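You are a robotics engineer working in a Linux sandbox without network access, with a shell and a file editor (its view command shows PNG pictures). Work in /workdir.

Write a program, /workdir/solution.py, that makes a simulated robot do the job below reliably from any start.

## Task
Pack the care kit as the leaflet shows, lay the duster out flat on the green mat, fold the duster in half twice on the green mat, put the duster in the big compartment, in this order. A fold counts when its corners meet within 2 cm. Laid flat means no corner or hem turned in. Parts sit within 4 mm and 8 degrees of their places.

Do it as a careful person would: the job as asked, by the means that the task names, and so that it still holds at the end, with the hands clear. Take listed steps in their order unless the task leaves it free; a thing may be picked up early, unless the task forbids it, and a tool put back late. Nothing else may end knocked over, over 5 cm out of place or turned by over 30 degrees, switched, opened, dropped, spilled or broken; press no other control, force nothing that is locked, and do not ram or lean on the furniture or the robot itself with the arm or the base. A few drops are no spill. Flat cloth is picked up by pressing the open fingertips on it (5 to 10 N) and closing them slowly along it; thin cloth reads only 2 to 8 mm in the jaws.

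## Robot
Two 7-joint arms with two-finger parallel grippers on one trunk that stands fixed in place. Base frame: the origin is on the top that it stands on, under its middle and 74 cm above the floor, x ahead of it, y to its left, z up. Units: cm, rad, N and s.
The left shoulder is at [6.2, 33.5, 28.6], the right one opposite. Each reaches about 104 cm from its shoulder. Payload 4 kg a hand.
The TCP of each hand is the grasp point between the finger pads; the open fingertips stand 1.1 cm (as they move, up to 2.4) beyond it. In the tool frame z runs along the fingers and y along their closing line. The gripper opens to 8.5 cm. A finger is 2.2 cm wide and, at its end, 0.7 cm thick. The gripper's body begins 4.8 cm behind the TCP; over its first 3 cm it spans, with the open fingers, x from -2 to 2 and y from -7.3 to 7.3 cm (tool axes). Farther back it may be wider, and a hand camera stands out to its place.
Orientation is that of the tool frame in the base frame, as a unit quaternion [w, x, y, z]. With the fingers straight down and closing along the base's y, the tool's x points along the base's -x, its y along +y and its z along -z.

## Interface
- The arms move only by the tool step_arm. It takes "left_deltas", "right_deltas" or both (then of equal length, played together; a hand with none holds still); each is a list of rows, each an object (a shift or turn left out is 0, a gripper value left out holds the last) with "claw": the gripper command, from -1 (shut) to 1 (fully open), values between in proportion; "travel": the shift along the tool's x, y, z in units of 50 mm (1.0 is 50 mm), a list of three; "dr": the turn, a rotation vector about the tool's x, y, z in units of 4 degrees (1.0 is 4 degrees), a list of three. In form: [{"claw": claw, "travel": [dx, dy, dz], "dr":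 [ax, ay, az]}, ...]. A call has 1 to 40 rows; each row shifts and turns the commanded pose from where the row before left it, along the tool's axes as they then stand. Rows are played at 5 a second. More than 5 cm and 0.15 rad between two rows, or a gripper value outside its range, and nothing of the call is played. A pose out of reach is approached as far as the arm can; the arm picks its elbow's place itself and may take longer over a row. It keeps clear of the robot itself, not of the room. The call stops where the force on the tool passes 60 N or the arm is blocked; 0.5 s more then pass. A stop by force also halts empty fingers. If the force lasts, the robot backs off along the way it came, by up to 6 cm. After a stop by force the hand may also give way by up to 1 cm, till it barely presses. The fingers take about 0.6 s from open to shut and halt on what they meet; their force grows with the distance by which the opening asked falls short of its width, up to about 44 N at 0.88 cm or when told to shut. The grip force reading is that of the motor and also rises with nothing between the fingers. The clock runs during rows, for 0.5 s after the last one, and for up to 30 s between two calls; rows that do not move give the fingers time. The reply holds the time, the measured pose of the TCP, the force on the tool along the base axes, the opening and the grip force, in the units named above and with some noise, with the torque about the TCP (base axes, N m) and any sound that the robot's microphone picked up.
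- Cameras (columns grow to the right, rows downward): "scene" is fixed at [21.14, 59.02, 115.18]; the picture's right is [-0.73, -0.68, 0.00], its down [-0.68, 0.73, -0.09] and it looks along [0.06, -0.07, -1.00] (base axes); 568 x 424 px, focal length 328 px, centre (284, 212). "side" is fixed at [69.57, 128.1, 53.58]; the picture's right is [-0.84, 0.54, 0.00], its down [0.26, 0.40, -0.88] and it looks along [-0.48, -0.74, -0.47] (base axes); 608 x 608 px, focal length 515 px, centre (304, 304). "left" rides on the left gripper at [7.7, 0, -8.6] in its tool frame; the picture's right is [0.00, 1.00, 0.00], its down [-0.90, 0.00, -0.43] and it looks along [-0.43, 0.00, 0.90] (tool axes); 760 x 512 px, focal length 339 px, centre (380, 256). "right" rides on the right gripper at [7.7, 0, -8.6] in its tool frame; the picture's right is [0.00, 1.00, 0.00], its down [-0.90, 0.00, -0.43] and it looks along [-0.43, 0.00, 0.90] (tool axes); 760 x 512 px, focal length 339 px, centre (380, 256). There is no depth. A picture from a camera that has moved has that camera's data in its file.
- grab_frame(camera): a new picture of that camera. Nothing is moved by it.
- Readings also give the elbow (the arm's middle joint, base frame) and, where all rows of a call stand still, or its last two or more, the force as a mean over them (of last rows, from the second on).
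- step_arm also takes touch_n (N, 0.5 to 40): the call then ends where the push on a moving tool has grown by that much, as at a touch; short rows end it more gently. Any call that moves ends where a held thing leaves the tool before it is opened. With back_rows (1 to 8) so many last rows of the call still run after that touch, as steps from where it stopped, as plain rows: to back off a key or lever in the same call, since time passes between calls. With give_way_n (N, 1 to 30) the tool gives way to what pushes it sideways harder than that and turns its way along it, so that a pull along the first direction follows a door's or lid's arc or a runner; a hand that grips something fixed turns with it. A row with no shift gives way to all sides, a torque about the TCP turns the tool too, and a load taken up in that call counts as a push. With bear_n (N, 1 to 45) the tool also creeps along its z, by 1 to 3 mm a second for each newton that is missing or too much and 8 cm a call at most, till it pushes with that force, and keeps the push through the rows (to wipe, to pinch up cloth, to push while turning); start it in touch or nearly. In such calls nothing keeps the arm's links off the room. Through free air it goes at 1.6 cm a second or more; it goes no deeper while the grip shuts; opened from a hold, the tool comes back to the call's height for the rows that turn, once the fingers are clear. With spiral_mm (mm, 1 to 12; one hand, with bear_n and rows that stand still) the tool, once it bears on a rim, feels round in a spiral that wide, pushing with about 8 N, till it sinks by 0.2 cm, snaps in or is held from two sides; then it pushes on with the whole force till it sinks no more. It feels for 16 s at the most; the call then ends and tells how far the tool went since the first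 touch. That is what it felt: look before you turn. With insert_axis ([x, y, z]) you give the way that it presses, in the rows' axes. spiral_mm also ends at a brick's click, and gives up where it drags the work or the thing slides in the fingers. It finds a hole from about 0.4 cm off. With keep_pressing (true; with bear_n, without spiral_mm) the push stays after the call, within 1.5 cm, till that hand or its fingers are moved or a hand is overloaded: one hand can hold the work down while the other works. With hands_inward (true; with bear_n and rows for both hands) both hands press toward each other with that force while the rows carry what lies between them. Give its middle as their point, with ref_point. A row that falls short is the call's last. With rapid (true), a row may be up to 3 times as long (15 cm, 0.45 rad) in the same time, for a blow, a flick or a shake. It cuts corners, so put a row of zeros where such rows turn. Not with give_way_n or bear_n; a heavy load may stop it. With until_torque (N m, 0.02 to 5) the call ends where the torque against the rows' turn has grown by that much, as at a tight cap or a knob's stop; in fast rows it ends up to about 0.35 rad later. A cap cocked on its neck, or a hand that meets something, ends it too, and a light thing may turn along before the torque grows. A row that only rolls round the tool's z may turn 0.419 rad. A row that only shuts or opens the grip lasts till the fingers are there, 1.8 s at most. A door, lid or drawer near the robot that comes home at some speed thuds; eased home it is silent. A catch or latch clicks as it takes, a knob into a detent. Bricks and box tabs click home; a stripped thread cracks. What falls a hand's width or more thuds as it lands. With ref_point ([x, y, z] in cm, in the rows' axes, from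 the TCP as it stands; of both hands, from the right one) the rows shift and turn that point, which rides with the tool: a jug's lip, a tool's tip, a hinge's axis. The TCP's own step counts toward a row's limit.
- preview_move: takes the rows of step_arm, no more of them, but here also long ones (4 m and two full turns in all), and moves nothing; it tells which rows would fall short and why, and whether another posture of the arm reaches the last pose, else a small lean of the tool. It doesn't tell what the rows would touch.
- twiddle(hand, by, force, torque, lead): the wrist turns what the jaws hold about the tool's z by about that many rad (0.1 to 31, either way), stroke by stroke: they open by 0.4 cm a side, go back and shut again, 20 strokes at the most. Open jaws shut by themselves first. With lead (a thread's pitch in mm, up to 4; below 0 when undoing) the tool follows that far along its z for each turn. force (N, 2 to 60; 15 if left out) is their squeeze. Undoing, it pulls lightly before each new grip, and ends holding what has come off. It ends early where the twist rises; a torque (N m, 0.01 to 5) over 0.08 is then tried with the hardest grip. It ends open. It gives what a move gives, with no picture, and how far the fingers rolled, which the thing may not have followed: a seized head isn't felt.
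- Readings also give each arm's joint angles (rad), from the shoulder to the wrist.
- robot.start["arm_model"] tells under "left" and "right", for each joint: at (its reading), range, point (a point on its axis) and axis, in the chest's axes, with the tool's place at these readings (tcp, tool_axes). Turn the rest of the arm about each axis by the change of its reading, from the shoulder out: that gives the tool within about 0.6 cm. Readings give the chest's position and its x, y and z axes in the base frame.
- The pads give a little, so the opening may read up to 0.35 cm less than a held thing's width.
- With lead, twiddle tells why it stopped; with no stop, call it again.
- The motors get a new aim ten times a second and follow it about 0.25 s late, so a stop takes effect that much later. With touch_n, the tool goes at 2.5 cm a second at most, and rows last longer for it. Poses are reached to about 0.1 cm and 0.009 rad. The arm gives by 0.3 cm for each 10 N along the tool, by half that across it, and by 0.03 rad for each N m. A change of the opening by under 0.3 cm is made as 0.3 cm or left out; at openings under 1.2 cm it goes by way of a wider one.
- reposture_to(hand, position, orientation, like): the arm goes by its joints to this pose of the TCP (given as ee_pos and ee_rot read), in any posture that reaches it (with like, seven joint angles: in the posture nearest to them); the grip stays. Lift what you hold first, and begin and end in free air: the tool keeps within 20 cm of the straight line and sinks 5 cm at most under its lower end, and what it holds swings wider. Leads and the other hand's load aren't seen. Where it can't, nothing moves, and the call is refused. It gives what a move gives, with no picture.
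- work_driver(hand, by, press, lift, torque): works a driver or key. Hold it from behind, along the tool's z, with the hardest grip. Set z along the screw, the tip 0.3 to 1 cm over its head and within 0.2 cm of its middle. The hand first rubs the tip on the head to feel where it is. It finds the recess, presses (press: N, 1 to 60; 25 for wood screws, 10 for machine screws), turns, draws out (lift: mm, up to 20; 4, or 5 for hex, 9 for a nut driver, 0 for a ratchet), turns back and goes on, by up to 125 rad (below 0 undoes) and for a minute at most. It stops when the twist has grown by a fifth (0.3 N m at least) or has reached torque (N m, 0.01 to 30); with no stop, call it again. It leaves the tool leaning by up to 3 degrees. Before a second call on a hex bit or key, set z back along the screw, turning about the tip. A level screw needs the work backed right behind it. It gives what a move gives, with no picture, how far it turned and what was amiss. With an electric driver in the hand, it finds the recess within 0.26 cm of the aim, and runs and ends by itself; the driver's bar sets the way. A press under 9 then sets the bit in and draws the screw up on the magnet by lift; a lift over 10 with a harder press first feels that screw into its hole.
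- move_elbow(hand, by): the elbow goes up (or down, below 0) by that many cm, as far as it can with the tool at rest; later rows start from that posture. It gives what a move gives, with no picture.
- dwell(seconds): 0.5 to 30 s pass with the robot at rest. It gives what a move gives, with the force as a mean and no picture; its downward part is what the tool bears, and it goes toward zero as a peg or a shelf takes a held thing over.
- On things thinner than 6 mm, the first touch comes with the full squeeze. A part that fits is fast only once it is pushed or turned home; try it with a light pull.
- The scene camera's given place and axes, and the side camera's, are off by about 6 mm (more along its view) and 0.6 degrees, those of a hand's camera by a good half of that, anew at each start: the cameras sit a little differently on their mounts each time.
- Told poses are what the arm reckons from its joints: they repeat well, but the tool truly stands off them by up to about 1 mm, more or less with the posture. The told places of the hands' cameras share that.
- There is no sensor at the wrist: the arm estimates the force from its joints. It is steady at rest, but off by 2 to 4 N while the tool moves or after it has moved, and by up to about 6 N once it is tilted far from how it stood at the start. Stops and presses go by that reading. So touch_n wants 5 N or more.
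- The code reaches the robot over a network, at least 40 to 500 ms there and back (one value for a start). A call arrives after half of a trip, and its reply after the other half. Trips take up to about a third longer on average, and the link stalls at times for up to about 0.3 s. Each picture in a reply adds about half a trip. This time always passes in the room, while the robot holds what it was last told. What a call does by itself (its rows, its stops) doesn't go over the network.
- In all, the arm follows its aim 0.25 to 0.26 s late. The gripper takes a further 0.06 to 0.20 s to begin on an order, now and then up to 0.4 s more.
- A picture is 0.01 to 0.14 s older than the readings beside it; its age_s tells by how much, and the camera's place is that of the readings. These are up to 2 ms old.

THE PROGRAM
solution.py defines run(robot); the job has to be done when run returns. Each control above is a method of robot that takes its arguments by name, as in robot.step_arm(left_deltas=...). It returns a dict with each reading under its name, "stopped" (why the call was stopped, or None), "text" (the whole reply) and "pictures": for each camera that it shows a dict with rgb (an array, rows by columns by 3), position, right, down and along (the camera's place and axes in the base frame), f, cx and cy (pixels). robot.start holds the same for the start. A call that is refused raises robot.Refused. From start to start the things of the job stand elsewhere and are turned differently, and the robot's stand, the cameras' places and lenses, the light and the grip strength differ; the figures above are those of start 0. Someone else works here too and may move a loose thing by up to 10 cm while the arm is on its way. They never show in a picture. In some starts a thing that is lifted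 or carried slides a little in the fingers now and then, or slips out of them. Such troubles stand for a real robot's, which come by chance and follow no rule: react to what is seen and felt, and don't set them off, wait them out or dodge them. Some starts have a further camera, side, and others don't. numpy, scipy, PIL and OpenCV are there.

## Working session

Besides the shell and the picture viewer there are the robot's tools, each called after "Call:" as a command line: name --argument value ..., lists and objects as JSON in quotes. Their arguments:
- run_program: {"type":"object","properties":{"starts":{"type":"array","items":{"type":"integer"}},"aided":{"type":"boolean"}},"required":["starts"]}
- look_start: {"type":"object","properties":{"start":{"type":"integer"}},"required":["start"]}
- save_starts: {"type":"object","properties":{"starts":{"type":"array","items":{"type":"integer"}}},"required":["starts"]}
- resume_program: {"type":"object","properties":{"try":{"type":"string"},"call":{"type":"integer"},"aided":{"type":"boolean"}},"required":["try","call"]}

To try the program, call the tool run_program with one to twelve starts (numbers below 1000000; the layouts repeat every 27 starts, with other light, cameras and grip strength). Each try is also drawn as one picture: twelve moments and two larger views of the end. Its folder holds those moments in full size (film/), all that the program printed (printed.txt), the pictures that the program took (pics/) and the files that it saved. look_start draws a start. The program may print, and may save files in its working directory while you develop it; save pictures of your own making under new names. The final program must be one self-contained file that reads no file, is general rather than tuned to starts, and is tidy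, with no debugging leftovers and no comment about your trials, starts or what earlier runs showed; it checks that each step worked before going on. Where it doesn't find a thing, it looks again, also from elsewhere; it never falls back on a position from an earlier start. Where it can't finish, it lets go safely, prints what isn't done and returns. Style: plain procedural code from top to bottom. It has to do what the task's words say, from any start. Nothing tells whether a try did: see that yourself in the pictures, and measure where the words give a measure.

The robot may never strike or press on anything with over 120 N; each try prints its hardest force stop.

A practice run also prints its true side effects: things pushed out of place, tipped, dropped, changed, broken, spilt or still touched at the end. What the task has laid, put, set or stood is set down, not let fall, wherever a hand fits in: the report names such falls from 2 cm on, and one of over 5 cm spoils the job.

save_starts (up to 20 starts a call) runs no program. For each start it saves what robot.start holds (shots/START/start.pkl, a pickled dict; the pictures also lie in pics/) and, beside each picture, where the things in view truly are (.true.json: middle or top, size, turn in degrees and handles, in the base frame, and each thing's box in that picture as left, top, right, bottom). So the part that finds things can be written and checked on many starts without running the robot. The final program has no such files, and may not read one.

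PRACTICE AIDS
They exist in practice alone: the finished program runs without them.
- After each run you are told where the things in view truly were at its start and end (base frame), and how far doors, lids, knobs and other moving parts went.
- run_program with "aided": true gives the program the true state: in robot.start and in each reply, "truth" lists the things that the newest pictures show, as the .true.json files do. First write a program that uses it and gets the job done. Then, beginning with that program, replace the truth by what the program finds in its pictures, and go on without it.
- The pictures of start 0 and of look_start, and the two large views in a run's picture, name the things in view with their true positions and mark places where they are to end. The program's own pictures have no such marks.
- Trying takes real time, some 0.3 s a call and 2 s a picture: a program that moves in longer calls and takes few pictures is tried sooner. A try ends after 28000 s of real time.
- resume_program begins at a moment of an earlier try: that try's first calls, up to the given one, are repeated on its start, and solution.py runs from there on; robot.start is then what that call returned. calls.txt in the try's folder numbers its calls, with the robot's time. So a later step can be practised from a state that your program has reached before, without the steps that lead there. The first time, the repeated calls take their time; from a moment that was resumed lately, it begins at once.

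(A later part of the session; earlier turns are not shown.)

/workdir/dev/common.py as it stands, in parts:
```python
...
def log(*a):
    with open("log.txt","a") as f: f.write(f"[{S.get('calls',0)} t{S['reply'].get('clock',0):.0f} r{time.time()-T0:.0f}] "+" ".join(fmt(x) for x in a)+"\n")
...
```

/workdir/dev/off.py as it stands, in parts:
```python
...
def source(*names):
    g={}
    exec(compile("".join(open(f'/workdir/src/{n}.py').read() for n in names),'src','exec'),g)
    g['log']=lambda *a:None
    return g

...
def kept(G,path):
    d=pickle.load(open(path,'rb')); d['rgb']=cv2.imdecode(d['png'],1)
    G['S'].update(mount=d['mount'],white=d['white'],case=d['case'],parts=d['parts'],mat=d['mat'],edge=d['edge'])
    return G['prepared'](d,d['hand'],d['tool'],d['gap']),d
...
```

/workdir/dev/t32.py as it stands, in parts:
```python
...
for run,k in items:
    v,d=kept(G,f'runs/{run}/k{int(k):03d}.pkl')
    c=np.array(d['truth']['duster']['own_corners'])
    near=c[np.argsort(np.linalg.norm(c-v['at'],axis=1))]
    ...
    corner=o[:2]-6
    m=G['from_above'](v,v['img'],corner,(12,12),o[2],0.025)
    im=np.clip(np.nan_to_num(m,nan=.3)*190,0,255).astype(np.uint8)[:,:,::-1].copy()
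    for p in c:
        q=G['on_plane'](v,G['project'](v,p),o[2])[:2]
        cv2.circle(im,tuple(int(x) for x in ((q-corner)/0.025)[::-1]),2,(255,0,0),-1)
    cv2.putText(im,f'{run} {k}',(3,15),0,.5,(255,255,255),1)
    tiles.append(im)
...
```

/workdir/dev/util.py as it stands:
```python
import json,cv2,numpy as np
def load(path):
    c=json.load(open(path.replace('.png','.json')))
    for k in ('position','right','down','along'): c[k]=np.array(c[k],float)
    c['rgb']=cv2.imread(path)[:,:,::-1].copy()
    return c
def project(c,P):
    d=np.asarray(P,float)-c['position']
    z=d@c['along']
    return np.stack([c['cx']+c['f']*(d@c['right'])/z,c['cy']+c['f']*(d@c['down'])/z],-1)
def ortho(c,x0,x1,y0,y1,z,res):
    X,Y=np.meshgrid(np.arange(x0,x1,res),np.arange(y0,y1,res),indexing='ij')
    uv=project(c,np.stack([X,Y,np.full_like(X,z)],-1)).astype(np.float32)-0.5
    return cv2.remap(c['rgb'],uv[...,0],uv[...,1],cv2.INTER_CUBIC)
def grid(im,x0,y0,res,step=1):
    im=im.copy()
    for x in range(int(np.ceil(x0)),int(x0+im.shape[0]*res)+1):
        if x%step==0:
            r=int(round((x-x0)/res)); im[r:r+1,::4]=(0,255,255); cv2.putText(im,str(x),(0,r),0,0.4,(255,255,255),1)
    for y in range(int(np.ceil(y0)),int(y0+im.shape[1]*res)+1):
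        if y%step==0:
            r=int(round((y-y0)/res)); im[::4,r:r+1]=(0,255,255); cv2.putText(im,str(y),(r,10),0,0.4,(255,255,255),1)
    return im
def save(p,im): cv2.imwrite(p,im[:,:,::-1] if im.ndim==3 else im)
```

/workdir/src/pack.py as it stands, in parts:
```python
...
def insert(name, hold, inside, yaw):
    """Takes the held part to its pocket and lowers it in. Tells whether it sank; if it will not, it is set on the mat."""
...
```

View /tmp/a.png

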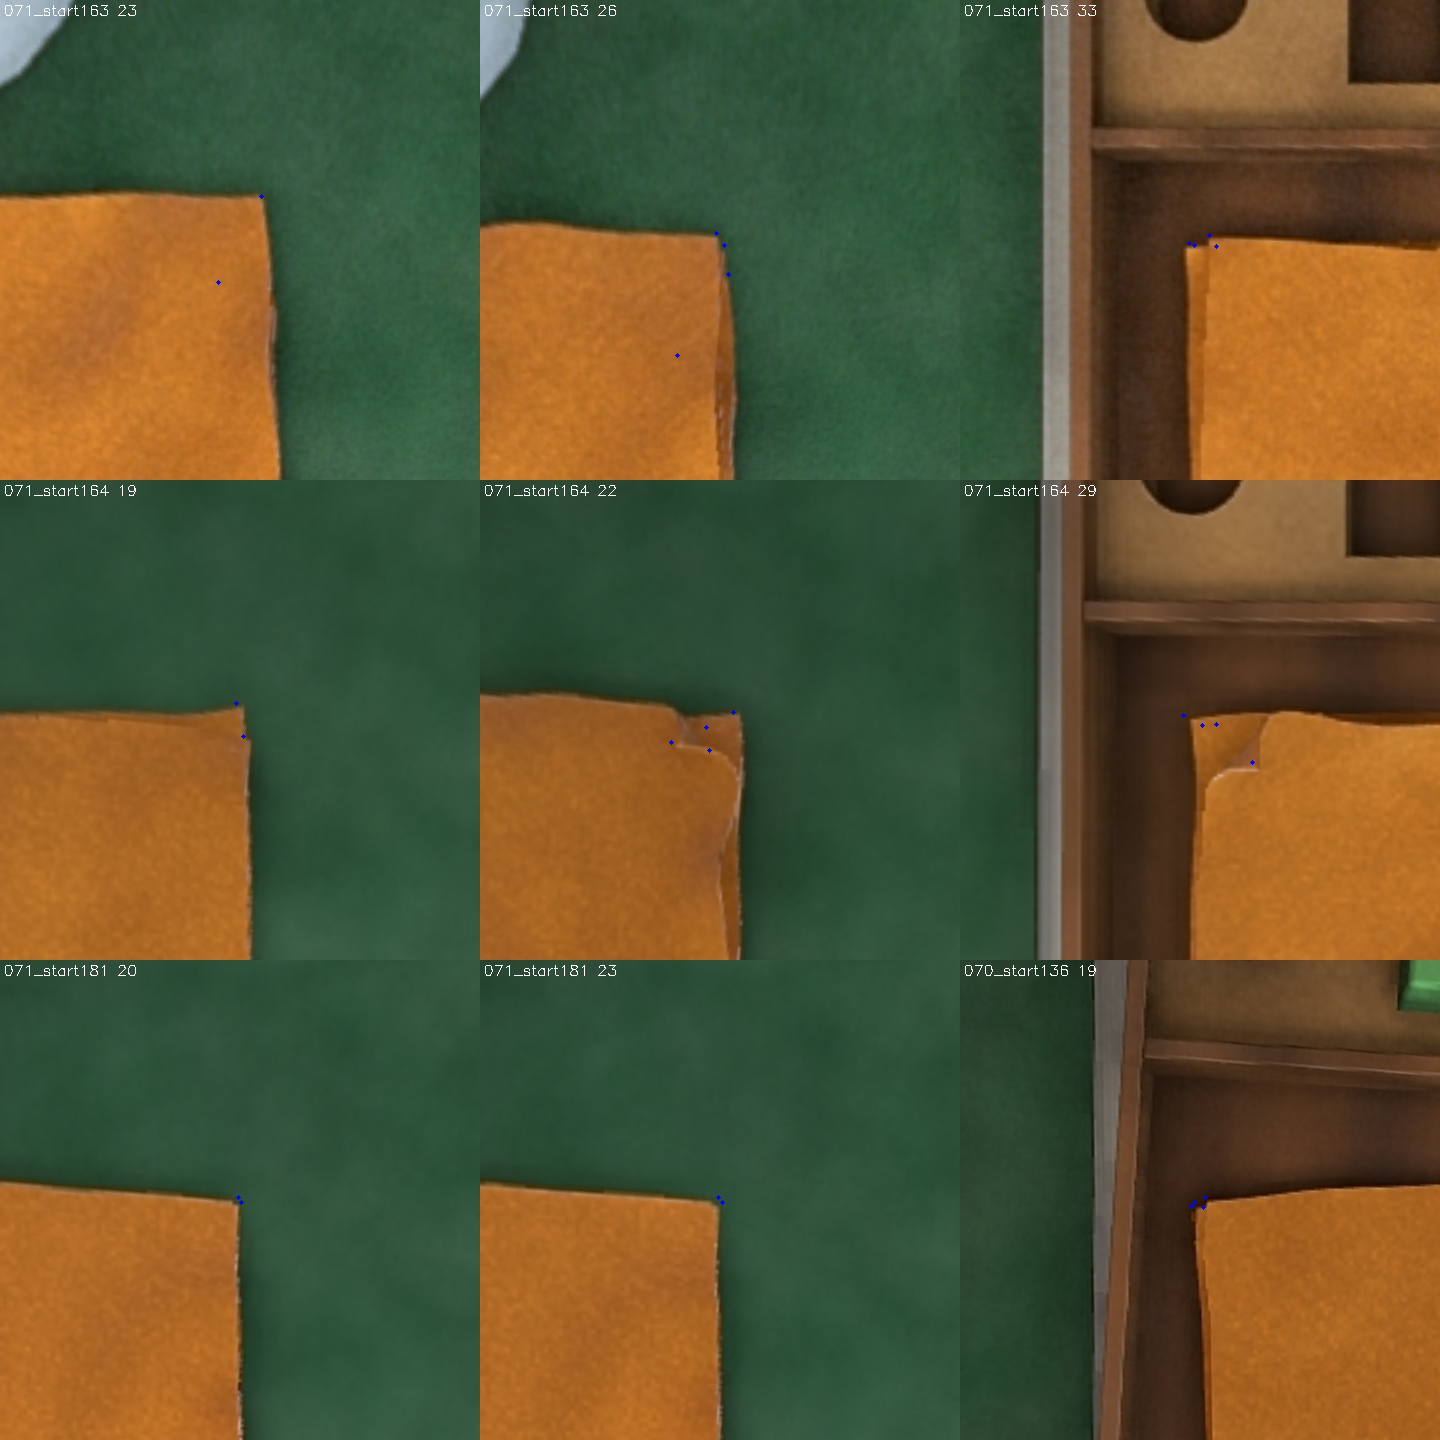

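```bash
cd /workdir; cat > dev/t33.py <<'E'
import sys; sys.path.insert(0,'dev')
from off import *
from scipy import ndimage
G=source('head','motion','see','kit','pack','cloth')
items=[a.split(':') for a in sys.argv[1:]]
tiles=[]
for run,k in items:
    v,d=kept(G,f'runs/{run}/k{int(k):03d}.pkl')
    c=np.array(d['truth']['duster']['own_corners'])
    o=c[np.argsort(c[:,0])[:2]].mean(0)
    corner=o[:2]-6; cell=0.05
    m=G['from_above'](v,v['img'],corner,(12,12),o[2],cell)
    L=np.log(np.nan_to_num(m[...,0]+m[...,1],nan=.3)+0.02)
    g=lambda s:np.dstack([ndimage.gaussian_filter(L,s,order=o_) for o_ in ((1,0),(0,1))])
    e=np.linalg.norm(g(1.3)-g(5),axis=2)
    inside=ndimage.binary_erosion(G['from_above'](v,G['mask_of'](v,'orange'),corner,(12,12),o[2],cell)>0.5,iterations=8)
    n=np.median(e[inside]); print(run,k,n,np.percentile(e[inside],[90,99,99.9])/n, np.linalg.norm(v['at']-o))
    im=cv2.resize(np.clip(e/n*25,0,255).astype(np.uint8),None,fx=2,fy=2); im=cv2.cvtColor(im,cv2.COLOR_GRAY2BGR)
    for p in c:
        q=G['on_plane'](v,G['project'](v,p),o[2])[:2]
        cv2.circle(im,tuple(int(x) for x in ((q-corner)/0.025)[::-1]),2,(255,0,0),-1)
    cv2.putText(im,f'{run} {k}',(3,15),0,.5,(0,255,255),1)
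    tiles.append(im)
while len(tiles)%3: tiles.append(tiles[0]*0)
cv2.imwrite('/tmp/a.png',np.vstack([np.hstack(tiles[i:i+3]) for i in range(0,len(tiles),3)]))
E
python3 dev/t33.py 071_start163:23 071_start163:26 071_start163:33 071_start164:19 071_start164:22 071_start164:29 071_start181:20 071_start181:23 070_start136:19
```

```text
071_start163 23 0.00651425 [1.83383771 2.60744717 3.49762643] 25.85439920149082
071_start163 26 0.006825929 [1.87812073 2.73748075 4.05909499] 25.86358551086172
071_start163 33 0.0072467746 [2.04891189 5.31644897 6.82835345] 24.12003551760497
071_start164 19 0.0062625017 [1.79070601 2.65026021 3.55803658] 26.765395540098886
071_start164 22 0.0057356614 [1.79149077 2.62029949 6.03690545] 27.02232802351549
071_start164 29 0.00608387 [2.01446742 5.40681572 7.88609575] 24.70434209431415
071_start181 20 0.006090254 [1.87614812 2.68888298 3.26382566] 27.135726586732517
071_start181 23 0.006235958 [1.82393079 2.56015868 3.06215665] 27.054166826564032
070_start136 19 0.007148996 [1.93150621 4.31879989 5.72367338] 21.909116680512742
```

View /tmp/a.png

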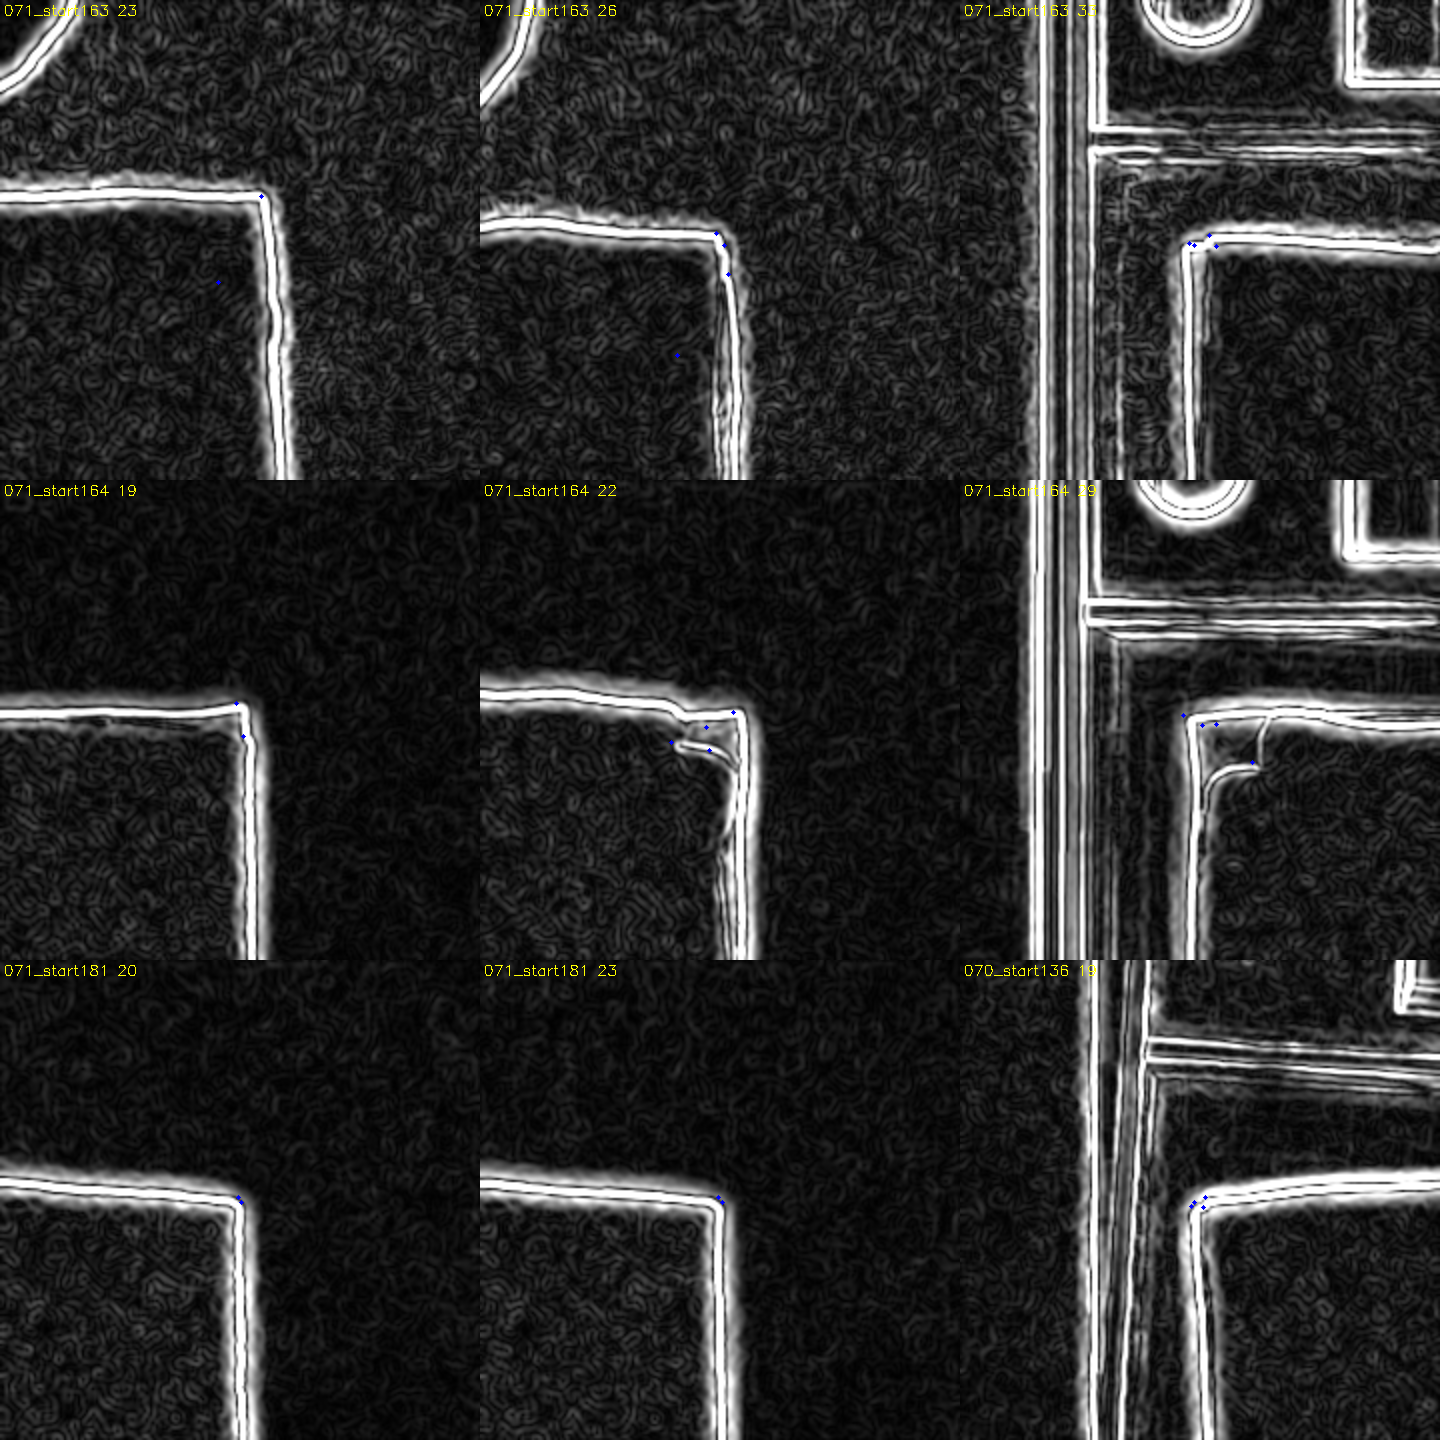

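```bash
cd /workdir; for r in 071_start163 070_start136 071_start164 071_start181 069_start155; do echo == $r; grep -E "SEEN|shape\?|DUSTER|ROUND|HOLD|pinched|SHORT" runs/$r/log.txt | awk '/fold1/{f=NR} {a[NR]=$0} END{for(i=f-5;i<=f+18;i++) print a[i]}' | sed -E 's/dist \[[^]]*\] z \[[^]]*\]//' | cut -c1-260; done
```

```text
== 071_start163
[118 t335 r938] HOLD corners {left: [0.24 [1.08 7.56]], right: [0.20 [1.89 16.14]]}
[120 t338 r952] SHORT {left: [[42.65 51.11 5.38 -0.25 -0.26 -1.02] [42.49 48.53 5.12 -0.26 -0.27 -1.02] [-0.63 1.21 0.28 1.23 -0.65 1.78 -1.78]], right: [[42.65 15.41 5.38 -2.89 -0.26 1.02] [42.58 17.83 5.06 -2.89 -0.26 1.02] [0.49 1.06 -0.05 1.65 -1.56 0.95 1
[121 t349 r997] DUSTER laid [[13.00 26.10 2.50] [40.50 26.60 0.00] [40.10 55.80 0.20] [12.60 53.60 2.30]] 0.98 top 3.40
[128 t366 r1021] SEEN 0 0 open 0.99 top 1.20  mid [8.19 -2.50] [[11.40 25.70 0.30] [40.50 26.60 0.00] [40.00 55.80 0.20] [11.70 53.70 1.20]]
[128 t366 r1021] shape? [29.80 29.80] 0.97 1.00 [-0.21 -0.43 -0.28 -0.44] [0.34 0.42 0.76 0.81]
[128 t366 r1021] ROUND 10 fold1
[134 t391 r1062] pinched {left: [0.24 6.50 0.21], right: [0.59 8.10 0.25]}
[135 t393 r1069] HOLD lifted {left: [0.24 [11.97 13.08]], right: [0.24 [12.93 13.07]]}
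[136 t402 r1102] DUSTER laid [[42.90 42.00 -1.60] [42.00 42.20 -0.90] [12.90 42.10 0.60] [15.00 41.00 0.30]] 0.50 top 2.80
[144 t423 r1130] SEEN 1 0 open 0.51 top 1.30  mid [10.36 -1.10] [[42.40 42.10 -2.10] [41.90 42.20 -1.10] [13.00 42.10 0.60] [15.00 41.00 0.30]]
[144 t423 r1130] shape? [29.80 29.80] 0.47 0.99 [-0.71 -15.22 -0.82 -15.32] [0.28 0.11 0.88 0.80]
[144 t423 r1130] shape? [29.80 14.90] 0.94 0.99 [-0.71 -0.32 -0.82 -0.42] [0.28 0.11 0.88 0.80]
[144 t423 r1130] ROUND 11 fold2
[152 t453 r1166] HOLD corners {left: [0.29 [2.37 2.73]], right: [0.29 [11.66 12.23]]}
[153 t462 r1211] DUSTER held [[13.40 41.90 3.40] [14.70 42.50 3.30] [13.90 42.50 0.60] [15.90 41.30 0.30]] 0.27 top 3.40
[162 t487 r1248] SEEN 2 0 open 0.27 top 2.10  mid [-3.69 -0.77] [[13.00 42.30 0.60] [13.30 42.50 0.60] [13.90 42.60 0.40] [15.90 41.30 0.30]]
[162 t487 r1248] shape? [29.80 29.80] 0.25 1.00 [-14.86 -14.89 -14.74 -15.60] [0.29 0.31 0.20 0.73]
[162 t487 r1248] shape? [29.80 14.90] 0.49 1.00 [-14.86 0.01 -14.74 -0.70] [0.29 0.31 0.20 0.73]
[162 t487 r1248] shape? [14.90 14.90] 0.98 1.00 [0.04 0.01 0.16 -0.70] [0.29 0.31 0.20 0.73]
[162 t487 r1248] ROUND 12 put
[172 t513 r1275] DUSTER scooped [[12.70 42.40 0.50] [13.10 42.50 0.50] [13.70 42.60 0.40] [15.80 41.40 0.30]] 0.25 top 2.00
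[172 t513 r1275] HOLD scooped {left: [0.55 [11.88 14.29]], right: [2.24 [64.52 66.15]]}
[173 t521 r1316] DUSTER put [[17.80 65.50 1.40] [18.00 65.00 1.40] [18.00 65.10 1.00] [18.00 65.50 0.70]] 0.25 top 3.40
[186 t552 r1364] SEEN 2 0 open 0.26 top 2.30  mid [0.24 22.30] [[17.80 65.50 1.40] [18.00 65.00 1.40] [18.00 65.00 1.00] [18.00 65.50 0.70]]
== 070_start136
[32 t463 r566] HOLD corners {left: [0.22 [1.69 26.93]], right: [0.15 [1.86 26.63]]}
[34 t466 r572] SHORT {left: [[42.50 55.64 5.38 -0.25 -0.26 -1.02] [42.12 52.68 5.07 -0.25 -0.26 -1.02] [-0.69 1.25 0.30 1.10 -0.63 1.87 -1.79]], right: [[42.50 19.92 5.38 -2.89 -0.26 1.02] [42.34 22.84 5.50 -2.90 -0.26 1.03] [0.57 1.09 -0.05 1.56 -1.58 0.92 1.
[35 t476 r600] DUSTER laid [[11.70 26.70 2.70] [40.50 27.70 0.10] [39.50 57.20 0.10] [10.80 53.30 3.10]] 0.98 top 4.10
[42 t489 r615] SEEN 0 0 open 1.00 top 1.20  mid [7.66 -1.61] [[11.10 26.30 0.30] [40.50 27.60 0.10] [39.50 57.20 0.10] [10.10 54.90 0.80]]
[42 t489 r615] shape? [29.80 29.80] 0.98 1.00 [-0.01 -0.14 -0.38 -0.57] [0.36 0.63 0.38 0.35]
[42 t489 r615] ROUND 3 fold1
[48 t508 r637] pinched {left: [0.22 6.70 0.22], right: [0.22 7.10 0.21]}
[49 t509 r642] HOLD lifted {left: [0.22 [12.96 13.28]], right: [0.18 [13.04 13.21]]}
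[50 t517 r666] DUSTER laid [[42.50 41.90 -1.90] [41.80 42.10 -1.10] [12.80 42.30 0.90] [13.80 42.30 0.80]] 0.50 top 2.60
[58 t535 r687] SEEN 1 0 open 0.50 top 1.20  mid [9.91 -0.91] [[42.00 41.90 -2.30] [41.50 42.30 -1.30] [12.80 42.30 1.00] [13.90 42.30 0.90]]
[58 t535 r687] shape? [29.80 29.80] 0.47 0.99 [-0.53 -14.98 -1.22 -15.54] [0.37 1.29 0.73 0.56]
[58 t535 r687] shape? [29.80 14.90] 0.94 0.99 [-0.53 -0.08 -1.22 -0.64] [0.37 1.29 0.73 0.56]
[58 t535 r687] ROUND 4 fold2
[64 t557 r706] HOLD corners {left: [0.30 [1.83 2.25]], right: [0.30 [11.78 12.28]]}
[65 t566 r737] DUSTER held [[13.60 42.30 2.90] [14.70 42.90 2.90] [14.00 42.80 0.90] [15.00 42.80 0.80]] 0.26 top 3.10
[74 t585 r761] SEEN 2 0 open 0.27 top 2.10  mid [-3.69 -0.21] [[13.20 42.60 0.90] [13.80 43.10 0.80] [13.90 42.90 0.50] [14.90 43.00 0.30]]
[74 t585 r761] shape? [29.80 29.80] 0.25 1.00 [-14.47 -14.84 -15.24 -15.34] [0.49 0.41 0.21 0.40]
[74 t585 r761] shape? [29.80 14.90] 0.50 1.00 [-14.47 0.06 -15.24 -0.44] [0.49 0.41 0.21 0.40]
[74 t585 r761] shape? [14.90 14.90] 0.99 1.00 [0.43 0.06 -0.34 -0.44] [0.49 0.41 0.21 0.40]
[74 t585 r761] ROUND 5 put
[83 t606 r788] DUSTER scooped [[13.00 42.80 0.80] [13.50 43.10 0.80] [13.70 43.00 0.50] [14.60 43.00 0.30]] 0.25 top 2.40
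[83 t606 r788] HOLD scooped {left: [0.37 [13.70 14.45]], right: [2.15 [66.28 66.39]]}
[84 t613 r830] DUSTER put [[18.80 63.90 1.50] [18.90 63.60 1.40] [19.00 63.50 1.10] [19.00 63.80 0.90]] 0.25 top 3.10
[95 t634 r859] SEEN 2 0 open 0.26 top 2.40  mid [1.29 20.59] [[18.80 63.90 1.50] [18.90 63.60 1.40] [19.00 63.50 1.10] [19.00 63.80 0.90]]
== 071_start164
[78 t181 r502] HOLD corners {left: [0.20 [1.86 14.58]], right: [0.16 [0.77 16.48]]}
[80 t183 r508] SHORT {left: [[42.67 49.53 5.38 -0.25 -0.26 -1.02] [42.58 47.13 5.06 -0.25 -0.26 -1.02] [-0.58 1.20 0.34 1.27 -0.69 1.78 -1.75]], right: [[42.67 13.60 5.38 -2.89 -0.26 1.02] [42.54 15.77 4.91 -2.89 -0.26 1.01] [0.42 1.06 -0.10 1.69 -1.51 0.93 1.
[81 t191 r530] DUSTER laid [[41.10 30.00 0.20] [39.80 58.90 0.10] [12.70 57.30 3.20] [12.70 30.10 1.60]] 0.98 top 3.20
[89 t218 r561] SEEN 0 0 open 0.99 top 0.90  mid [8.12 -3.64] [[41.10 30.00 0.20] [39.80 58.90 0.10] [10.40 58.50 0.70] [12.70 30.20 0.90]]
[89 t218 r561] shape? [29.80 29.80] 0.97 1.00 [0.02 -0.39 -0.66 -0.63] [1.08 0.31 0.87 0.14]
[89 t218 r561] ROUND 6 fold1
[95 t237 r588] pinched {left: [0.24 8.80 0.26], right: [0.24 6.70 0.19]}
[96 t238 r592] HOLD lifted {left: [0.24 [13.15 13.21]], right: [0.24 [11.94 13.21]]}
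[97 t246 r623] DUSTER laid [[43.20 47.10 -1.10] [14.10 47.30 0.40] [13.20 47.10 0.30] [41.30 46.10 -1.30]] 0.50 top 2.80
[105 t263 r649] SEEN 1 0 open 0.49 top 1.00  mid [9.82 -1.09] [[42.70 47.20 -1.80] [14.10 47.30 0.40] [13.20 47.10 0.30] [40.80 46.20 -1.50]]
[105 t263 r649] shape? [29.80 29.80] 0.45 0.99 [-1.95 -15.05 -1.50 -15.66] [0.10 1.20 1.05 0.50]
[105 t263 r649] shape? [29.80 14.90] 0.91 0.99 [-1.95 -0.15 -1.50 -0.76] [0.10 1.20 1.05 0.50]
[105 t263 r649] ROUND 7 fold2
[113 t288 r680] HOLD corners {left: [0.29 [0.99 2.28]], right: [0.29 [10.91 12.01]]}
[114 t297 r727] SHORT {left: [[15.22 47.97 3.17 -2.92 0.00 -1.05] [15.20 47.80 3.18 -2.92 0.01 -1.06] [-1.78 1.21 -0.63 1.87 0.25 1.26 0.73]], right: [[15.58 32.98 2.59 -0.22 -0.39 1.26] [15.91 33.46 3.96 -0.23 -0.38 1.23] [0.79 1.29 -0.46 1.83 0.83 -0.91 1.31
[117 t305 r763] SHORT {left: [[16.47 47.40 13.70 -2.92 -0.20 -0.26] [16.54 47.52 13.67 -2.93 -0.20 -0.25] [-1.49 0.34 -0.69 2.29 0.22 0.93 0.42]], right: [[19.11 34.84 12.68 -0.23 -0.65 0.15] [18.83 34.23 11.30 -0.21 -0.65 0.17] [1.18 1.21 0.32 0.63 2.20 -1.57
[124 t330 r790] SEEN 2 0 open 0.26 top 2.30  mid [-3.88 -0.82] [[13.40 47.90 0.60] [14.30 47.30 0.50] [13.60 47.20 0.30] [14.70 46.50 1.70]]
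[124 t330 r790] shape? [29.80 29.80] 0.24 1.00 [-14.91 -15.47 -15.72 -14.52] [0.64 0.17 0.39 0.56]
[124 t330 r790] shape? [29.80 14.90] 0.48 1.00 [-14.91 -0.57 -15.72 0.38] [0.64 0.17 0.39 0.56]
[124 t330 r790] shape? [14.90 14.90] 0.96 1.00 [-0.01 -0.57 -0.82 0.38] [0.64 0.17 0.39 0.56]
[124 t330 r790] ROUND 8 put
[135 t354 r823] DUSTER scooped [[13.00 47.90 0.70] [14.10 47.30 0.50] [13.40 47.20 0.30] [14.30 46.50 1.70]] 0.25 top 2.70
[135 t354 r823] HOLD scooped {left: [0.40 [12.83 13.40]], right: [2.95 [69.21 70.33]]}
[136 t362 r881] DUSTER put [[17.90 70.20 1.20] [18.10 70.80 0.90] [18.10 70.40 0.70] [19.10 72.00 2.10]] 0.25 top 3.30
== 071_start181
[87 t218 r574] HOLD corners {left: [0.23 [1.92 16.73]], right: [0.19 [1.59 17.08]]}
[89 t221 r583] SHORT {left: [[47.61 49.92 5.38 -0.25 -0.26 -1.02] [47.55 47.41 5.05 -0.25 -0.26 -1.01] [-0.67 1.24 0.07 1.08 -0.59 1.76 -1.99]], right: [[47.61 13.94 5.38 -2.89 -0.26 1.02] [47.59 16.62 4.76 -2.90 -0.26 1.02] [0.46 1.11 0.01 1.50 -1.47 1.04 0.9
[90 t230 r617] DUSTER laid [[40.90 27.00 0.50] [12.20 26.20 2.30] [12.00 54.00 3.60] [40.30 56.20 0.30]] 0.99 top 3.60
[99 t260 r649] SEEN 0 0 open 1.00 top 0.80  mid [2.82 -1.65] [[40.90 27.00 0.50] [11.30 26.10 0.60] [10.70 55.60 0.30] [40.30 56.20 0.30]]
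[99 t260 r649] shape? [29.80 29.80] 0.98 1.00 [-0.24 -0.30 -0.17 -0.62] [0.12 0.47 0.56 0.30]
[99 t260 r649] ROUND 7 fold1
[105 t280 r676] pinched {left: [0.23 6.60 0.21], right: [0.23 8.00 0.20]}
[106 t282 r681] HOLD lifted {left: [0.23 [13.10 13.23]], right: [0.23 [13.10 13.30]]}
[107 t290 r712] DUSTER laid [[47.80 42.10 -0.40] [47.20 42.10 -2.00] [18.40 42.10 0.30] [18.60 42.30 0.40]] 0.50 top 2.70
[115 t307 r736] SEEN 1 0 open 0.49 top 1.10  mid [9.85 -0.67] [[47.70 42.10 -0.80] [46.60 42.20 -2.40] [18.40 42.20 0.30] [18.60 42.30 0.40]]
[115 t307 r736] shape? [29.80 29.80] 0.45 1.00 [-1.67 -15.44 -1.59 -15.42] [0.11 1.14 0.75 0.78]
[115 t307 r736] shape? [29.80 14.90] 0.91 1.00 [-1.67 -0.54 -1.59 -0.52] [0.11 1.14 0.75 0.78]
[115 t307 r736] ROUND 8 fold2
[123 t333 r766] HOLD corners {left: [0.23 [2.54 2.59]], right: [0.23 [12.10 12.11]]}
[130 t348 r788] SEEN 2 0 open 0.49 top 1.00  mid [9.85 -0.62] [[47.70 42.20 -0.90] [46.60 42.30 -2.20] [18.40 42.20 0.30] [18.60 42.30 0.40]]
[130 t348 r788] shape? [29.80 29.80] 0.43 0.99 [-2.31 -15.72 -1.61 -16.02] [0.26 1.03 0.80 0.84]
[130 t348 r788] shape? [29.80 14.90] 0.87 0.99 [-2.31 -0.82 -1.61 -1.12] [0.26 1.03 0.80 0.84]
[130 t348 r788] shape? [14.90 14.90] 1.74 0.99 [12.59 -0.82 13.29 -1.12] [0.26 1.03 0.80 0.84]
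[130 t348 r788] ROUND 9 fold2
[136 t369 r814] HOLD corners {left: [0.27 [2.64 2.69]], right: [0.27 [11.91 11.98]]}
[137 t377 r856] DUSTER held [[20.30 42.60 3.40] [19.80 42.40 3.60] [18.50 42.20 0.30] [18.70 42.30 0.40]] 0.26 top 3.60
[145 t395 r888] SEEN 2 0 open 0.26 top 3.10  mid [-4.18 -0.60] [[19.00 42.10 0.70] [19.10 42.50 1.20] [18.50 42.20 0.30] [18.60 42.30 0.40]]
[145 t395 r888] shape? [29.80 29.80] 0.23 1.01 [-15.17 -14.76 -16.38 -15.97] [0.10 0.56 0.31 0.46]
[145 t395 r888] shape? [29.80 14.90] 0.46 1.01 [-15.17 0.14 -16.38 -1.07] [0.10 0.56 0.31 0.46]
== 069_start155
[190 t331 r637] HOLD corners {left: [0.15 [2.31 21.62]], right: [0.15 [2.23 19.48]]}
[192 t333 r645] SHORT {left: [[47.59 47.36 5.38 -0.25 -0.26 -1.02] [47.67 44.53 4.97 -0.24 -0.25 -1.01] [-0.64 1.21 0.05 1.18 -0.60 1.69 -1.99]], right: [[47.59 11.79 5.38 -2.89 -0.26 1.02] [47.42 14.89 5.56 -2.90 -0.26 1.02] [0.39 1.09 -0.05 1.54 -1.41 1.01 0
[193 t341 r679] DUSTER laid [[41.60 55.10 0.40] [12.80 53.70 3.70] [13.00 26.20 2.60] [41.20 26.50 0.20]] 0.98 top 3.70
[202 t367 r718] SEEN 0 0 open 0.99 top 1.30  mid [3.77 -2.27] [[41.60 55.10 0.40] [11.90 55.10 0.50] [11.90 25.70 0.50] [41.20 26.50 0.20]]
[202 t367 r718] shape? [29.80 29.80] 0.96 1.00 [-0.38 -0.74 -0.42 -0.64] [0.15 0.91 0.37 0.07]
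[202 t367 r718] ROUND 5 fold1
[208 t390 r768] pinched {left: [0.22 6.60 0.21], right: [0.22 6.20 0.22]}
[209 t392 r773] HOLD lifted {left: [0.22 [13.23 13.46]], right: [0.22 [13.11 13.14]]}
[211 t405 r838] DUSTER laid [[17.80 42.20 0.40] [18.10 42.30 0.30] [47.30 42.10 -1.50] [46.90 41.90 -0.80]] 0.50 top 2.40
[219 t420 r864] SEEN 1 0 open 0.50 top 1.10  mid [9.54 -0.70] [[17.80 42.20 0.40] [18.10 42.30 0.30] [47.00 42.20 -1.70] [46.80 42.00 -0.90]]
[219 t420 r864] shape? [29.80 29.80] 0.47 0.99 [-1.04 -15.66 -0.93 -15.03] [0.49 0.40 1.40 0.43]
[219 t420 r864] shape? [29.80 14.90] 0.93 0.99 [-1.04 -0.76 -0.93 -0.13] [0.49 0.40 1.40 0.43]
[219 t420 r864] ROUND 6 fold2
[225 t440 r893] HOLD corners {left: [0.30 [2.27 2.34]], right: [0.22 [12.14 12.23]]}
[226 t449 r943] DUSTER held [[17.90 42.20 0.40] [18.30 42.30 0.30] [18.00 41.40 3.30] [18.90 41.50 3.00]] 0.25 top 3.30
[235 t470 r980] SEEN 2 0 open 0.26 top 2.10  mid [-5.11 -0.98] [[17.90 42.20 0.40] [18.30 42.40 0.30] [17.30 41.60 1.30] [17.60 41.40 1.10]]
[235 t470 r980] shape? [29.80 29.80] 0.24 1.00 [-15.26 -14.74 -15.38 -15.05] [0.21 0.11 0.50 0.09]
[235 t470 r980] shape? [29.80 14.90] 0.48 1.00 [-15.26 0.16 -15.38 -0.15] [0.21 0.11 0.50 0.09]
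[235 t470 r980] shape? [14.90 14.90] 0.97 1.00 [-0.36 0.16 -0.48 -0.15] [0.21 0.11 0.50 0.09]
[235 t470 r980] ROUND 7 put
[243 t488 r1018] DUSTER scooped [[17.90 42.20 0.40] [18.30 42.40 0.30] [17.50 41.70 1.30] [17.60 41.50 1.10]] 0.25 top 2.30
[243 t488 r1018] HOLD scooped {left: [0.89 [14.18 14.33]], right: [2.26 [64.02 64.17]]}
[244 t495 r1073] DUSTER put [[23.10 65.10 0.90] [23.00 65.10 0.70] [23.30 65.80 1.80] [23.80 65.00 1.50]] 0.26 top 3.30
[255 t515 r1117] SEEN 2 0 open 0.27 top 2.40  mid [0.42 22.38] [[23.10 65.10 0.90] [23.00 65.10 0.70] [23.30 65.80 1.80] [23.80 65.00 1.50]]
```

```bash
cd /workdir; cat dev/lays.py | head -40; python3 dev/lays.py 06 07 2>/dev/null | head -80; cat dev/bench.py dev/e30.py
```

```text
"""lays.py RUN...: where flat lays land"""
import sys,glob,re,numpy as np
num=lambda s:[float(x) for x in re.findall(r'-?\d+\.\d+',s)]
for r in sys.argv[1:]:
  for d in sorted(glob.glob(f'/workdir/runs/{r}_*')):
    L=open(d+'/log.txt').read().split('\n'); mat=None; to=hc=[]
    for i,l in enumerate(L):
        if '] MAT ' in l: mat=np.array(num(l.split('MAT')[1])[:2])
        if 'turn over' in l: to=num(l.split('turn over')[1])
        if 'HOLD corners' in l: hc=num(l.split('corners')[1])
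        if 'DUSTER laid' in l and num(l.split('laid')[1])[12]>0.8 or 'DUSTER laid' in l and 'turn over' in ''.join(L[i-4:i]):
            s=[x for x in L[i:] if 'SEEN' in x]
            if not s: continue
            n=num(s[0].split('SEEN')[1]); c=np.array(n[-12:]).reshape(4,3); sh=[x for x in L[i:] if 'shape?' in x][:1]
            print(d.split('/')[-1],mat,'open',n[0],'x %.1f %.1f y %.1f %.1f'%(c[:,0].min(),c[:,0].max(),c[:,1].min(),c[:,1].max()),'z',c[:,2],'to',to[:3],'hold',hc[0:2],hc[3:5],num(sh[0].split('shape?')[1])[2:] if sh else '')
import os
def ticket():
    for k in range(999):
        try: os.mkdir(f"/tmp/bench/{k}"); return k
        except FileExistsError: pass
def bench(robot,run):
    import pickle,glob
    begin(Counted(robot))
    d=pickle.load(open(sorted(glob.glob(f"/workdir/runs/{run}/k*.pkl"))[-1],"rb")); S.update(mount=d["mount"],white=d["white"],mat=d["mat"],edge=d["edge"],case=d["case"])
    v=S["v"]=VARS[ticket()%len(VARS)]; log("VARIANT",v); dus("start"); return v
def true_box():
    c=true_corners()[:,:2]; k=np.argsort(bearing((c-c.mean(0)).T)); return c[k],k
def err(tag,pairs):
    c=true_corners(); log("ERR",tag,[np.r_[(c[a]-c[b])[:2],c[a][2],c[b][2]] for a,b in pairs],"open",truth("duster")["lies_open"],"top",truth("duster")["top_z"])
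VARS=[{}]
def run(robot):
    mat=np.array([t for t in robot.start["truth"] if t["name"]=="green mat"][0]["top"][:2])
    bench(robot,"069_start136" if mat[0]<20 else "069_start155")
    S.update(parts={n:pocket_place(n) for n in PARTS},packed=list(PARTS),missed=[],limit=1e9)
    def stop(*a): raise Unfinished("open out")
    globals()["open_out"]=stop
    try: duster_job(); log("DONE")
    except Unfinished as e: log("FAIL",e)
```

```bash
cd /workdir; python3 dev/lays.py 065 066 067 068 069 070 071 2>/dev/null | cut -c1-260; cat dev/ed.py
```

```text
065_start108 [22.75 43.  ] open 0.99 x 10.7 41.6 y 26.0 56.4 z [0.4 1.1 0.6 0.3] to [25.37, 12.0, 0.9] hold [0.36, 0.48] [0.16, 2.08] [0.97, 1.0, -0.44, -0.26, -0.29, -0.64, 0.23, 0.32, 0.61, 1.26]
065_start109 [17.72 42.96] open 1.0 x 10.4 40.6 y 25.5 55.8 z [0.1 0.3 0.3 0.1] to [25.09, 12.0, 0.9] hold [0.15, 1.74] [0.24, 1.92] [0.97, 1.0, -0.16, -0.49, -0.43, -0.46, 0.43, 0.68, 0.72, 0.41]
065_start110 [17.81 47.91] open 0.98 x 12.1 41.4 y 29.2 58.2 z [1.1 0.4 1.7 2.1] to [25.06, 12.5, 1.0] hold [0.16, 2.16] [0.19, 2.31] [0.96, 0.99, -0.15, -0.75, -0.48, -0.61, 0.69, 1.85, 0.49, 0.28]
065_start115 [22.52 37.86] open 0.99 x 7.5 40.9 y 21.9 54.5 z [0.3 0.3 1.  0.3] to [24.3, 12.0, 0.9] hold [0.61, 3.24] [0.24, 1.58] [0.95, 1.0, -0.45, -0.52, -0.92, -0.85, 0.14, 0.65, 0.18, 0.14]
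065_start115 [22.52 37.86] open 1.0 x 10.7 40.3 y 20.1 51.1 z [1.  0.9 0.3 0.9] to [25.77, 12.0, 0.9] hold [0.19, 0.89] [0.16, 2.6] [0.96, 1.0, -0.54, -0.45, -0.81, -0.4, 0.14, 0.41, 0.39, 1.27]
065_start115 [22.52 37.86] open 0.99 x 10.9 40.6 y 20.6 49.4 z [0.3 0.3 0.6 0.3] to [26.55, 12.0, 0.9] hold [0.35, 0.94] [0.19, 1.83] [0.96, 1.0, -0.44, 0.13, -1.09, -1.17, 0.03, 0.62, 0.97, 0.06]
065_start121 [22.91 43.02] open 0.98 x 11.3 40.9 y 25.5 55.9 z [0.9 2.  0.4 0.3] to [25.37, 12.0, 0.9] hold [0.14, 1.44] [0.22, 2.5] [0.96, 1.0, -0.4, -0.53, -0.33, -0.84, 0.11, 1.71, 0.48, 0.04]
065_start128 [22.82 43.12] open 0.99 x 11.1 40.7 y 26.1 55.4 z [0.3 0.5 0.7 0.5] to [25.23, 12.0, 0.9] hold [0.19, 1.87] [0.19, 1.76] [0.98, 1.0, -0.24, -0.61, -0.05, -0.04, 0.55, 0.37, 0.3, 0.3]
069_start136 [17.64 43.11] open 1.0 x 10.8 40.2 y 25.1 55.3 z [0.1 0.8 0.4 1.2] to [25.43, 12.0, 0.9] hold [0.18, 2.12] [0.15, 2.09] [0.97, 1.0, 0.21, -0.8, -0.59, -0.23, 0.56, 0.53, 0.77, 0.17]
069_start136 [17.64 43.11] open 1.0 x 12.1 41.1 y 25.8 56.0 z [0.3 1.3 0.  0.7] to [23.74, 12.0, 0.9] hold [0.22, 2.19] [0.15, 2.99] [0.97, 1.0, -0.25, -0.5, -0.27, -0.68, 0.34, 0.42, 0.52, 1.72]
069_start136 [17.64 43.11] open 1.0 x 11.0 40.5 y 26.4 56.7 z [0.7 0.1 1.6 0.3] to [24.58, 12.0, 0.9] hold [0.3, 2.19] [0.18, 2.13] [0.98, 0.99, 0.12, -0.54, -0.2, -0.19, 0.8, 0.24, 0.89, 0.87]
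069_start136 [17.64 43.11] open 0.98 x 11.9 40.9 y 25.4 55.6 z [ 1.2  0.3  1.1 -0.2] to [24.86, 12.0, 0.9] hold [0.15, 2.21] [0.22, 1.33] [0.97, 0.99, -0.33, -0.41, 0.02, -0.72, 1.27, 0.7, 0.58, 0.01]
069_start143 [22.61 42.95] open 0.99 x 11.3 40.6 y 26.2 57.4 z [0.3 1.4 0.9 0.3] to [24.95, 12.0, 0.9] hold [1.13, 2.48] [0.19, 1.92] [0.98, 1.0, -0.13, -0.35, 0.2, -0.75, 0.16, 0.4, 0.52, 1.5]
069_start143 [22.61 42.95] open 1.0 x 10.6 40.4 y 26.0 56.2 z [1.4 0.3 0.3 0.7] to [25.16, 12.0, 0.9] hold [1.08, 2.35] [0.19, 1.93] [0.99, 1.0, -0.12, -0.46, 0.02, -0.29, 0.08, 0.17, 0.36, 0.54]
069_start143 [22.61 42.95] open 0.99 x 10.6 41.5 y 26.0 55.5 z [0.3 1.1 0.3 0.7] to [24.64, 12.0, 0.9] hold [0.19, 2.49] [0.19, 2.16] [0.98, 1.0, -0.25, -0.77, -0.09, -0.15, 0.4, 0.35, 0.64, 0.4]
069_start147 [17.88 47.82] open 0.99 x 11.5 41.7 y 28.8 59.3 z [0.6 1.  0.9 0.5] to [25.09, 12.5, 1.0] hold [0.2, 1.69] [0.23, 1.48] [0.96, 1.0, -0.64, -0.79, -0.2, -0.47, 0.34, 0.58, 0.21, 0.23]
069_start147 [17.88 47.82] open 0.98 x 12.7 40.9 y 27.0 58.6 z [0.9 2.6 1.6 0.3] to [26.15, 12.0, 1.0] hold [0.17, 2.54] [0.17, 3.44] 
069_start155 [22.88 42.88] open 0.99 x 11.9 41.6 y 25.7 55.1 z [0.4 0.5 0.5 0.2] to [24.69, 12.0, 0.9] hold [0.15, 2.31] [0.15, 2.23] [0.96, 1.0, -0.38, -0.74, -0.42, -0.64, 0.15, 0.91, 0.37, 0.07]
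070_start136 None open 1.0 x 10.1 40.5 y 26.3 57.2 z [0.3 0.1 0.1 0.8] to [24.87, 12.0, 0.9] hold [0.22, 1.69] [0.15, 1.86] [0.98, 1.0, -0.01, -0.14, -0.38, -0.57, 0.36, 0.63, 0.38, 0.35]
071_start163 [17.71 42.95] open 0.99 x 11.4 40.5 y 25.7 55.8 z [0.3 0.  0.2 1.2] to [25.74, 12.0, 0.9] hold [0.24, 1.08] [0.2, 1.89] [0.97, 1.0, -0.21, -0.43, -0.28, -0.44, 0.34, 0.42, 0.76, 0.81]
071_start164 [17.88 48.04] open 0.99 x 10.4 41.1 y 30.0 58.9 z [0.2 0.1 0.7 0.9] to [26.41, 12.0, 0.9] hold [0.2, 1.86] [0.16, 0.77] [0.97, 1.0, 0.02, -0.39, -0.66, -0.63, 1.08, 0.31, 0.87, 0.14]
071_start169 [22.77 37.92] open 0.37 x 11.1 38.8 y 44.6 50.7 z [0.3 0.6 1.5 2.6] to [29.95, 12.0, 0.9] hold [0.21, 1.51] [0.21, 2.12] [0.32, 1.02, -3.37, -9.66, -16.82, -13.67, 0.36, 0.38, 1.37, 0.21]
071_start173 [22.82 42.82] open 0.88 x 10.0 39.8 y 28.6 53.3 z [1.1 1.5 0.3 0.4] to [21.97, 12.0, 0.9] hold [0.26, 1.86] [0.26, 2.6] [0.87, 1.0, -0.54, -3.36, -0.43, -3.74, 0.89, 0.48, 0.29, 0.21]
071_start173 [22.82 42.82] open 0.95 x 10.6 40.4 y 26.5 55.2 z [0.5 0.3 0.4 0.3] to [21.86, 12.0, 0.9] hold [0.16, 2.39] [0.29, 0.51] [0.93, 0.99, -0.11, 0.34, -0.51, -3.4, 1.37, 1.58, 0.36, 0.11]
071_start173 [22.82 42.82] open 0.99 x 9.5 40.6 y 26.4 55.8 z [0.7 1.8 0.3 0.5] to [25.15, 12.0, 0.9] hold [0.19, 2.52] [0.19, 2.12] [0.96, 0.99, -0.63, -0.27, -0.29, -0.51, 1.69, 0.54, 0.24, 0.46]
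071_start173 [22.82 42.82] open 0.99 x 11.2 41.1 y 25.9 55.4 z [0.3 0.3 0.4 0.3] to [25.01, 12.0, 0.9] hold [0.19, 2.18] [0.19, 1.94] [0.98, 1.0, -0.15, -0.37, -0.32, -0.4, 0.19, 0.79, 0.46, 0.26]
071_start178 [22.6  43.12] open 0.49 x 9.1 33.7 y 24.4 60.0 z [0.7 0.3 1.1 1.4] to [30.97, 12.0, 0.9] hold [0.25, 2.83] [0.21, 2.83] [0.46, 0.9, 40.26, -1.22, 4.01, 15.24, 40.8, 0.9, 1.26, 0.08]
071_start178 [22.6  43.12] open 0.99 x 10.6 40.6 y 26.4 55.6 z [0.3 0.8 0.3 0.9] to [25.49, 12.0, 0.9] hold [0.29, 2.29] [0.21, 1.68] [0.97, 1.0, -0.33, -0.47, -0.19, -0.49, 0.48, 0.48, 0.48, 0.08]
071_start181 [22.98 42.88] open 1.0 x 10.7 40.9 y 26.1 56.2 z [0.5 0.6 0.3 0.3] to [25.83, 12.0, 0.9] hold [0.23, 1.92] [0.19, 1.59] [0.98, 1.0, -0.24, -0.3, -0.17, -0.62, 0.12, 0.47, 0.56, 0.3]
071_start185 [22.23 43.1 ] open 0.55 x 10.7 48.2 y 45.3 60.7 z [-4.4  0.7  0.5  0.5] to [26.62, 12.0, 0.9] hold [0.27, 2.04] [0.27, 1.84] [0.49, 0.98, 12.37, -9.57, -15.44, -7.83, 2.11, 3.28, 1.41, 1.15]
071_start185 [22.23 43.1 ] open 1.0 x 10.6 40.5 y 25.7 55.4 z [0.5 0.3 0.3 0.3] to [25.42, 12.0, 0.9] hold [0.21, 1.9] [0.21, 2.42] [0.97, 1.0, 0.18, -0.62, -0.0, -0.9, 0.15, 1.11, 0.49, 0.41]
import re
class Ed:
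    def __init__(s,p): s.p='/workdir/'+p; s.s=open(s.p).read()
    def rep(s,a,b):
        assert s.s.count(a)==1,(s.s.count(a),a); s.s=s.s.replace(a,b)
    def fn(s,name,new):
        m=re.search(r'^def '+name+r'\(.*?(?=^def |^# -----|\Z)',s.s,re.S|re.M); assert m,name
        s.s=s.s[:m.start()]+(new.strip('\n')+'\n\n\n' if new.strip() else '')+s.s[m.end():]
    def save(s): open(s.p,'w').write(re.sub(r'\n{4,}','\n\n\n',s.s).rstrip('\n')+'\n')
```

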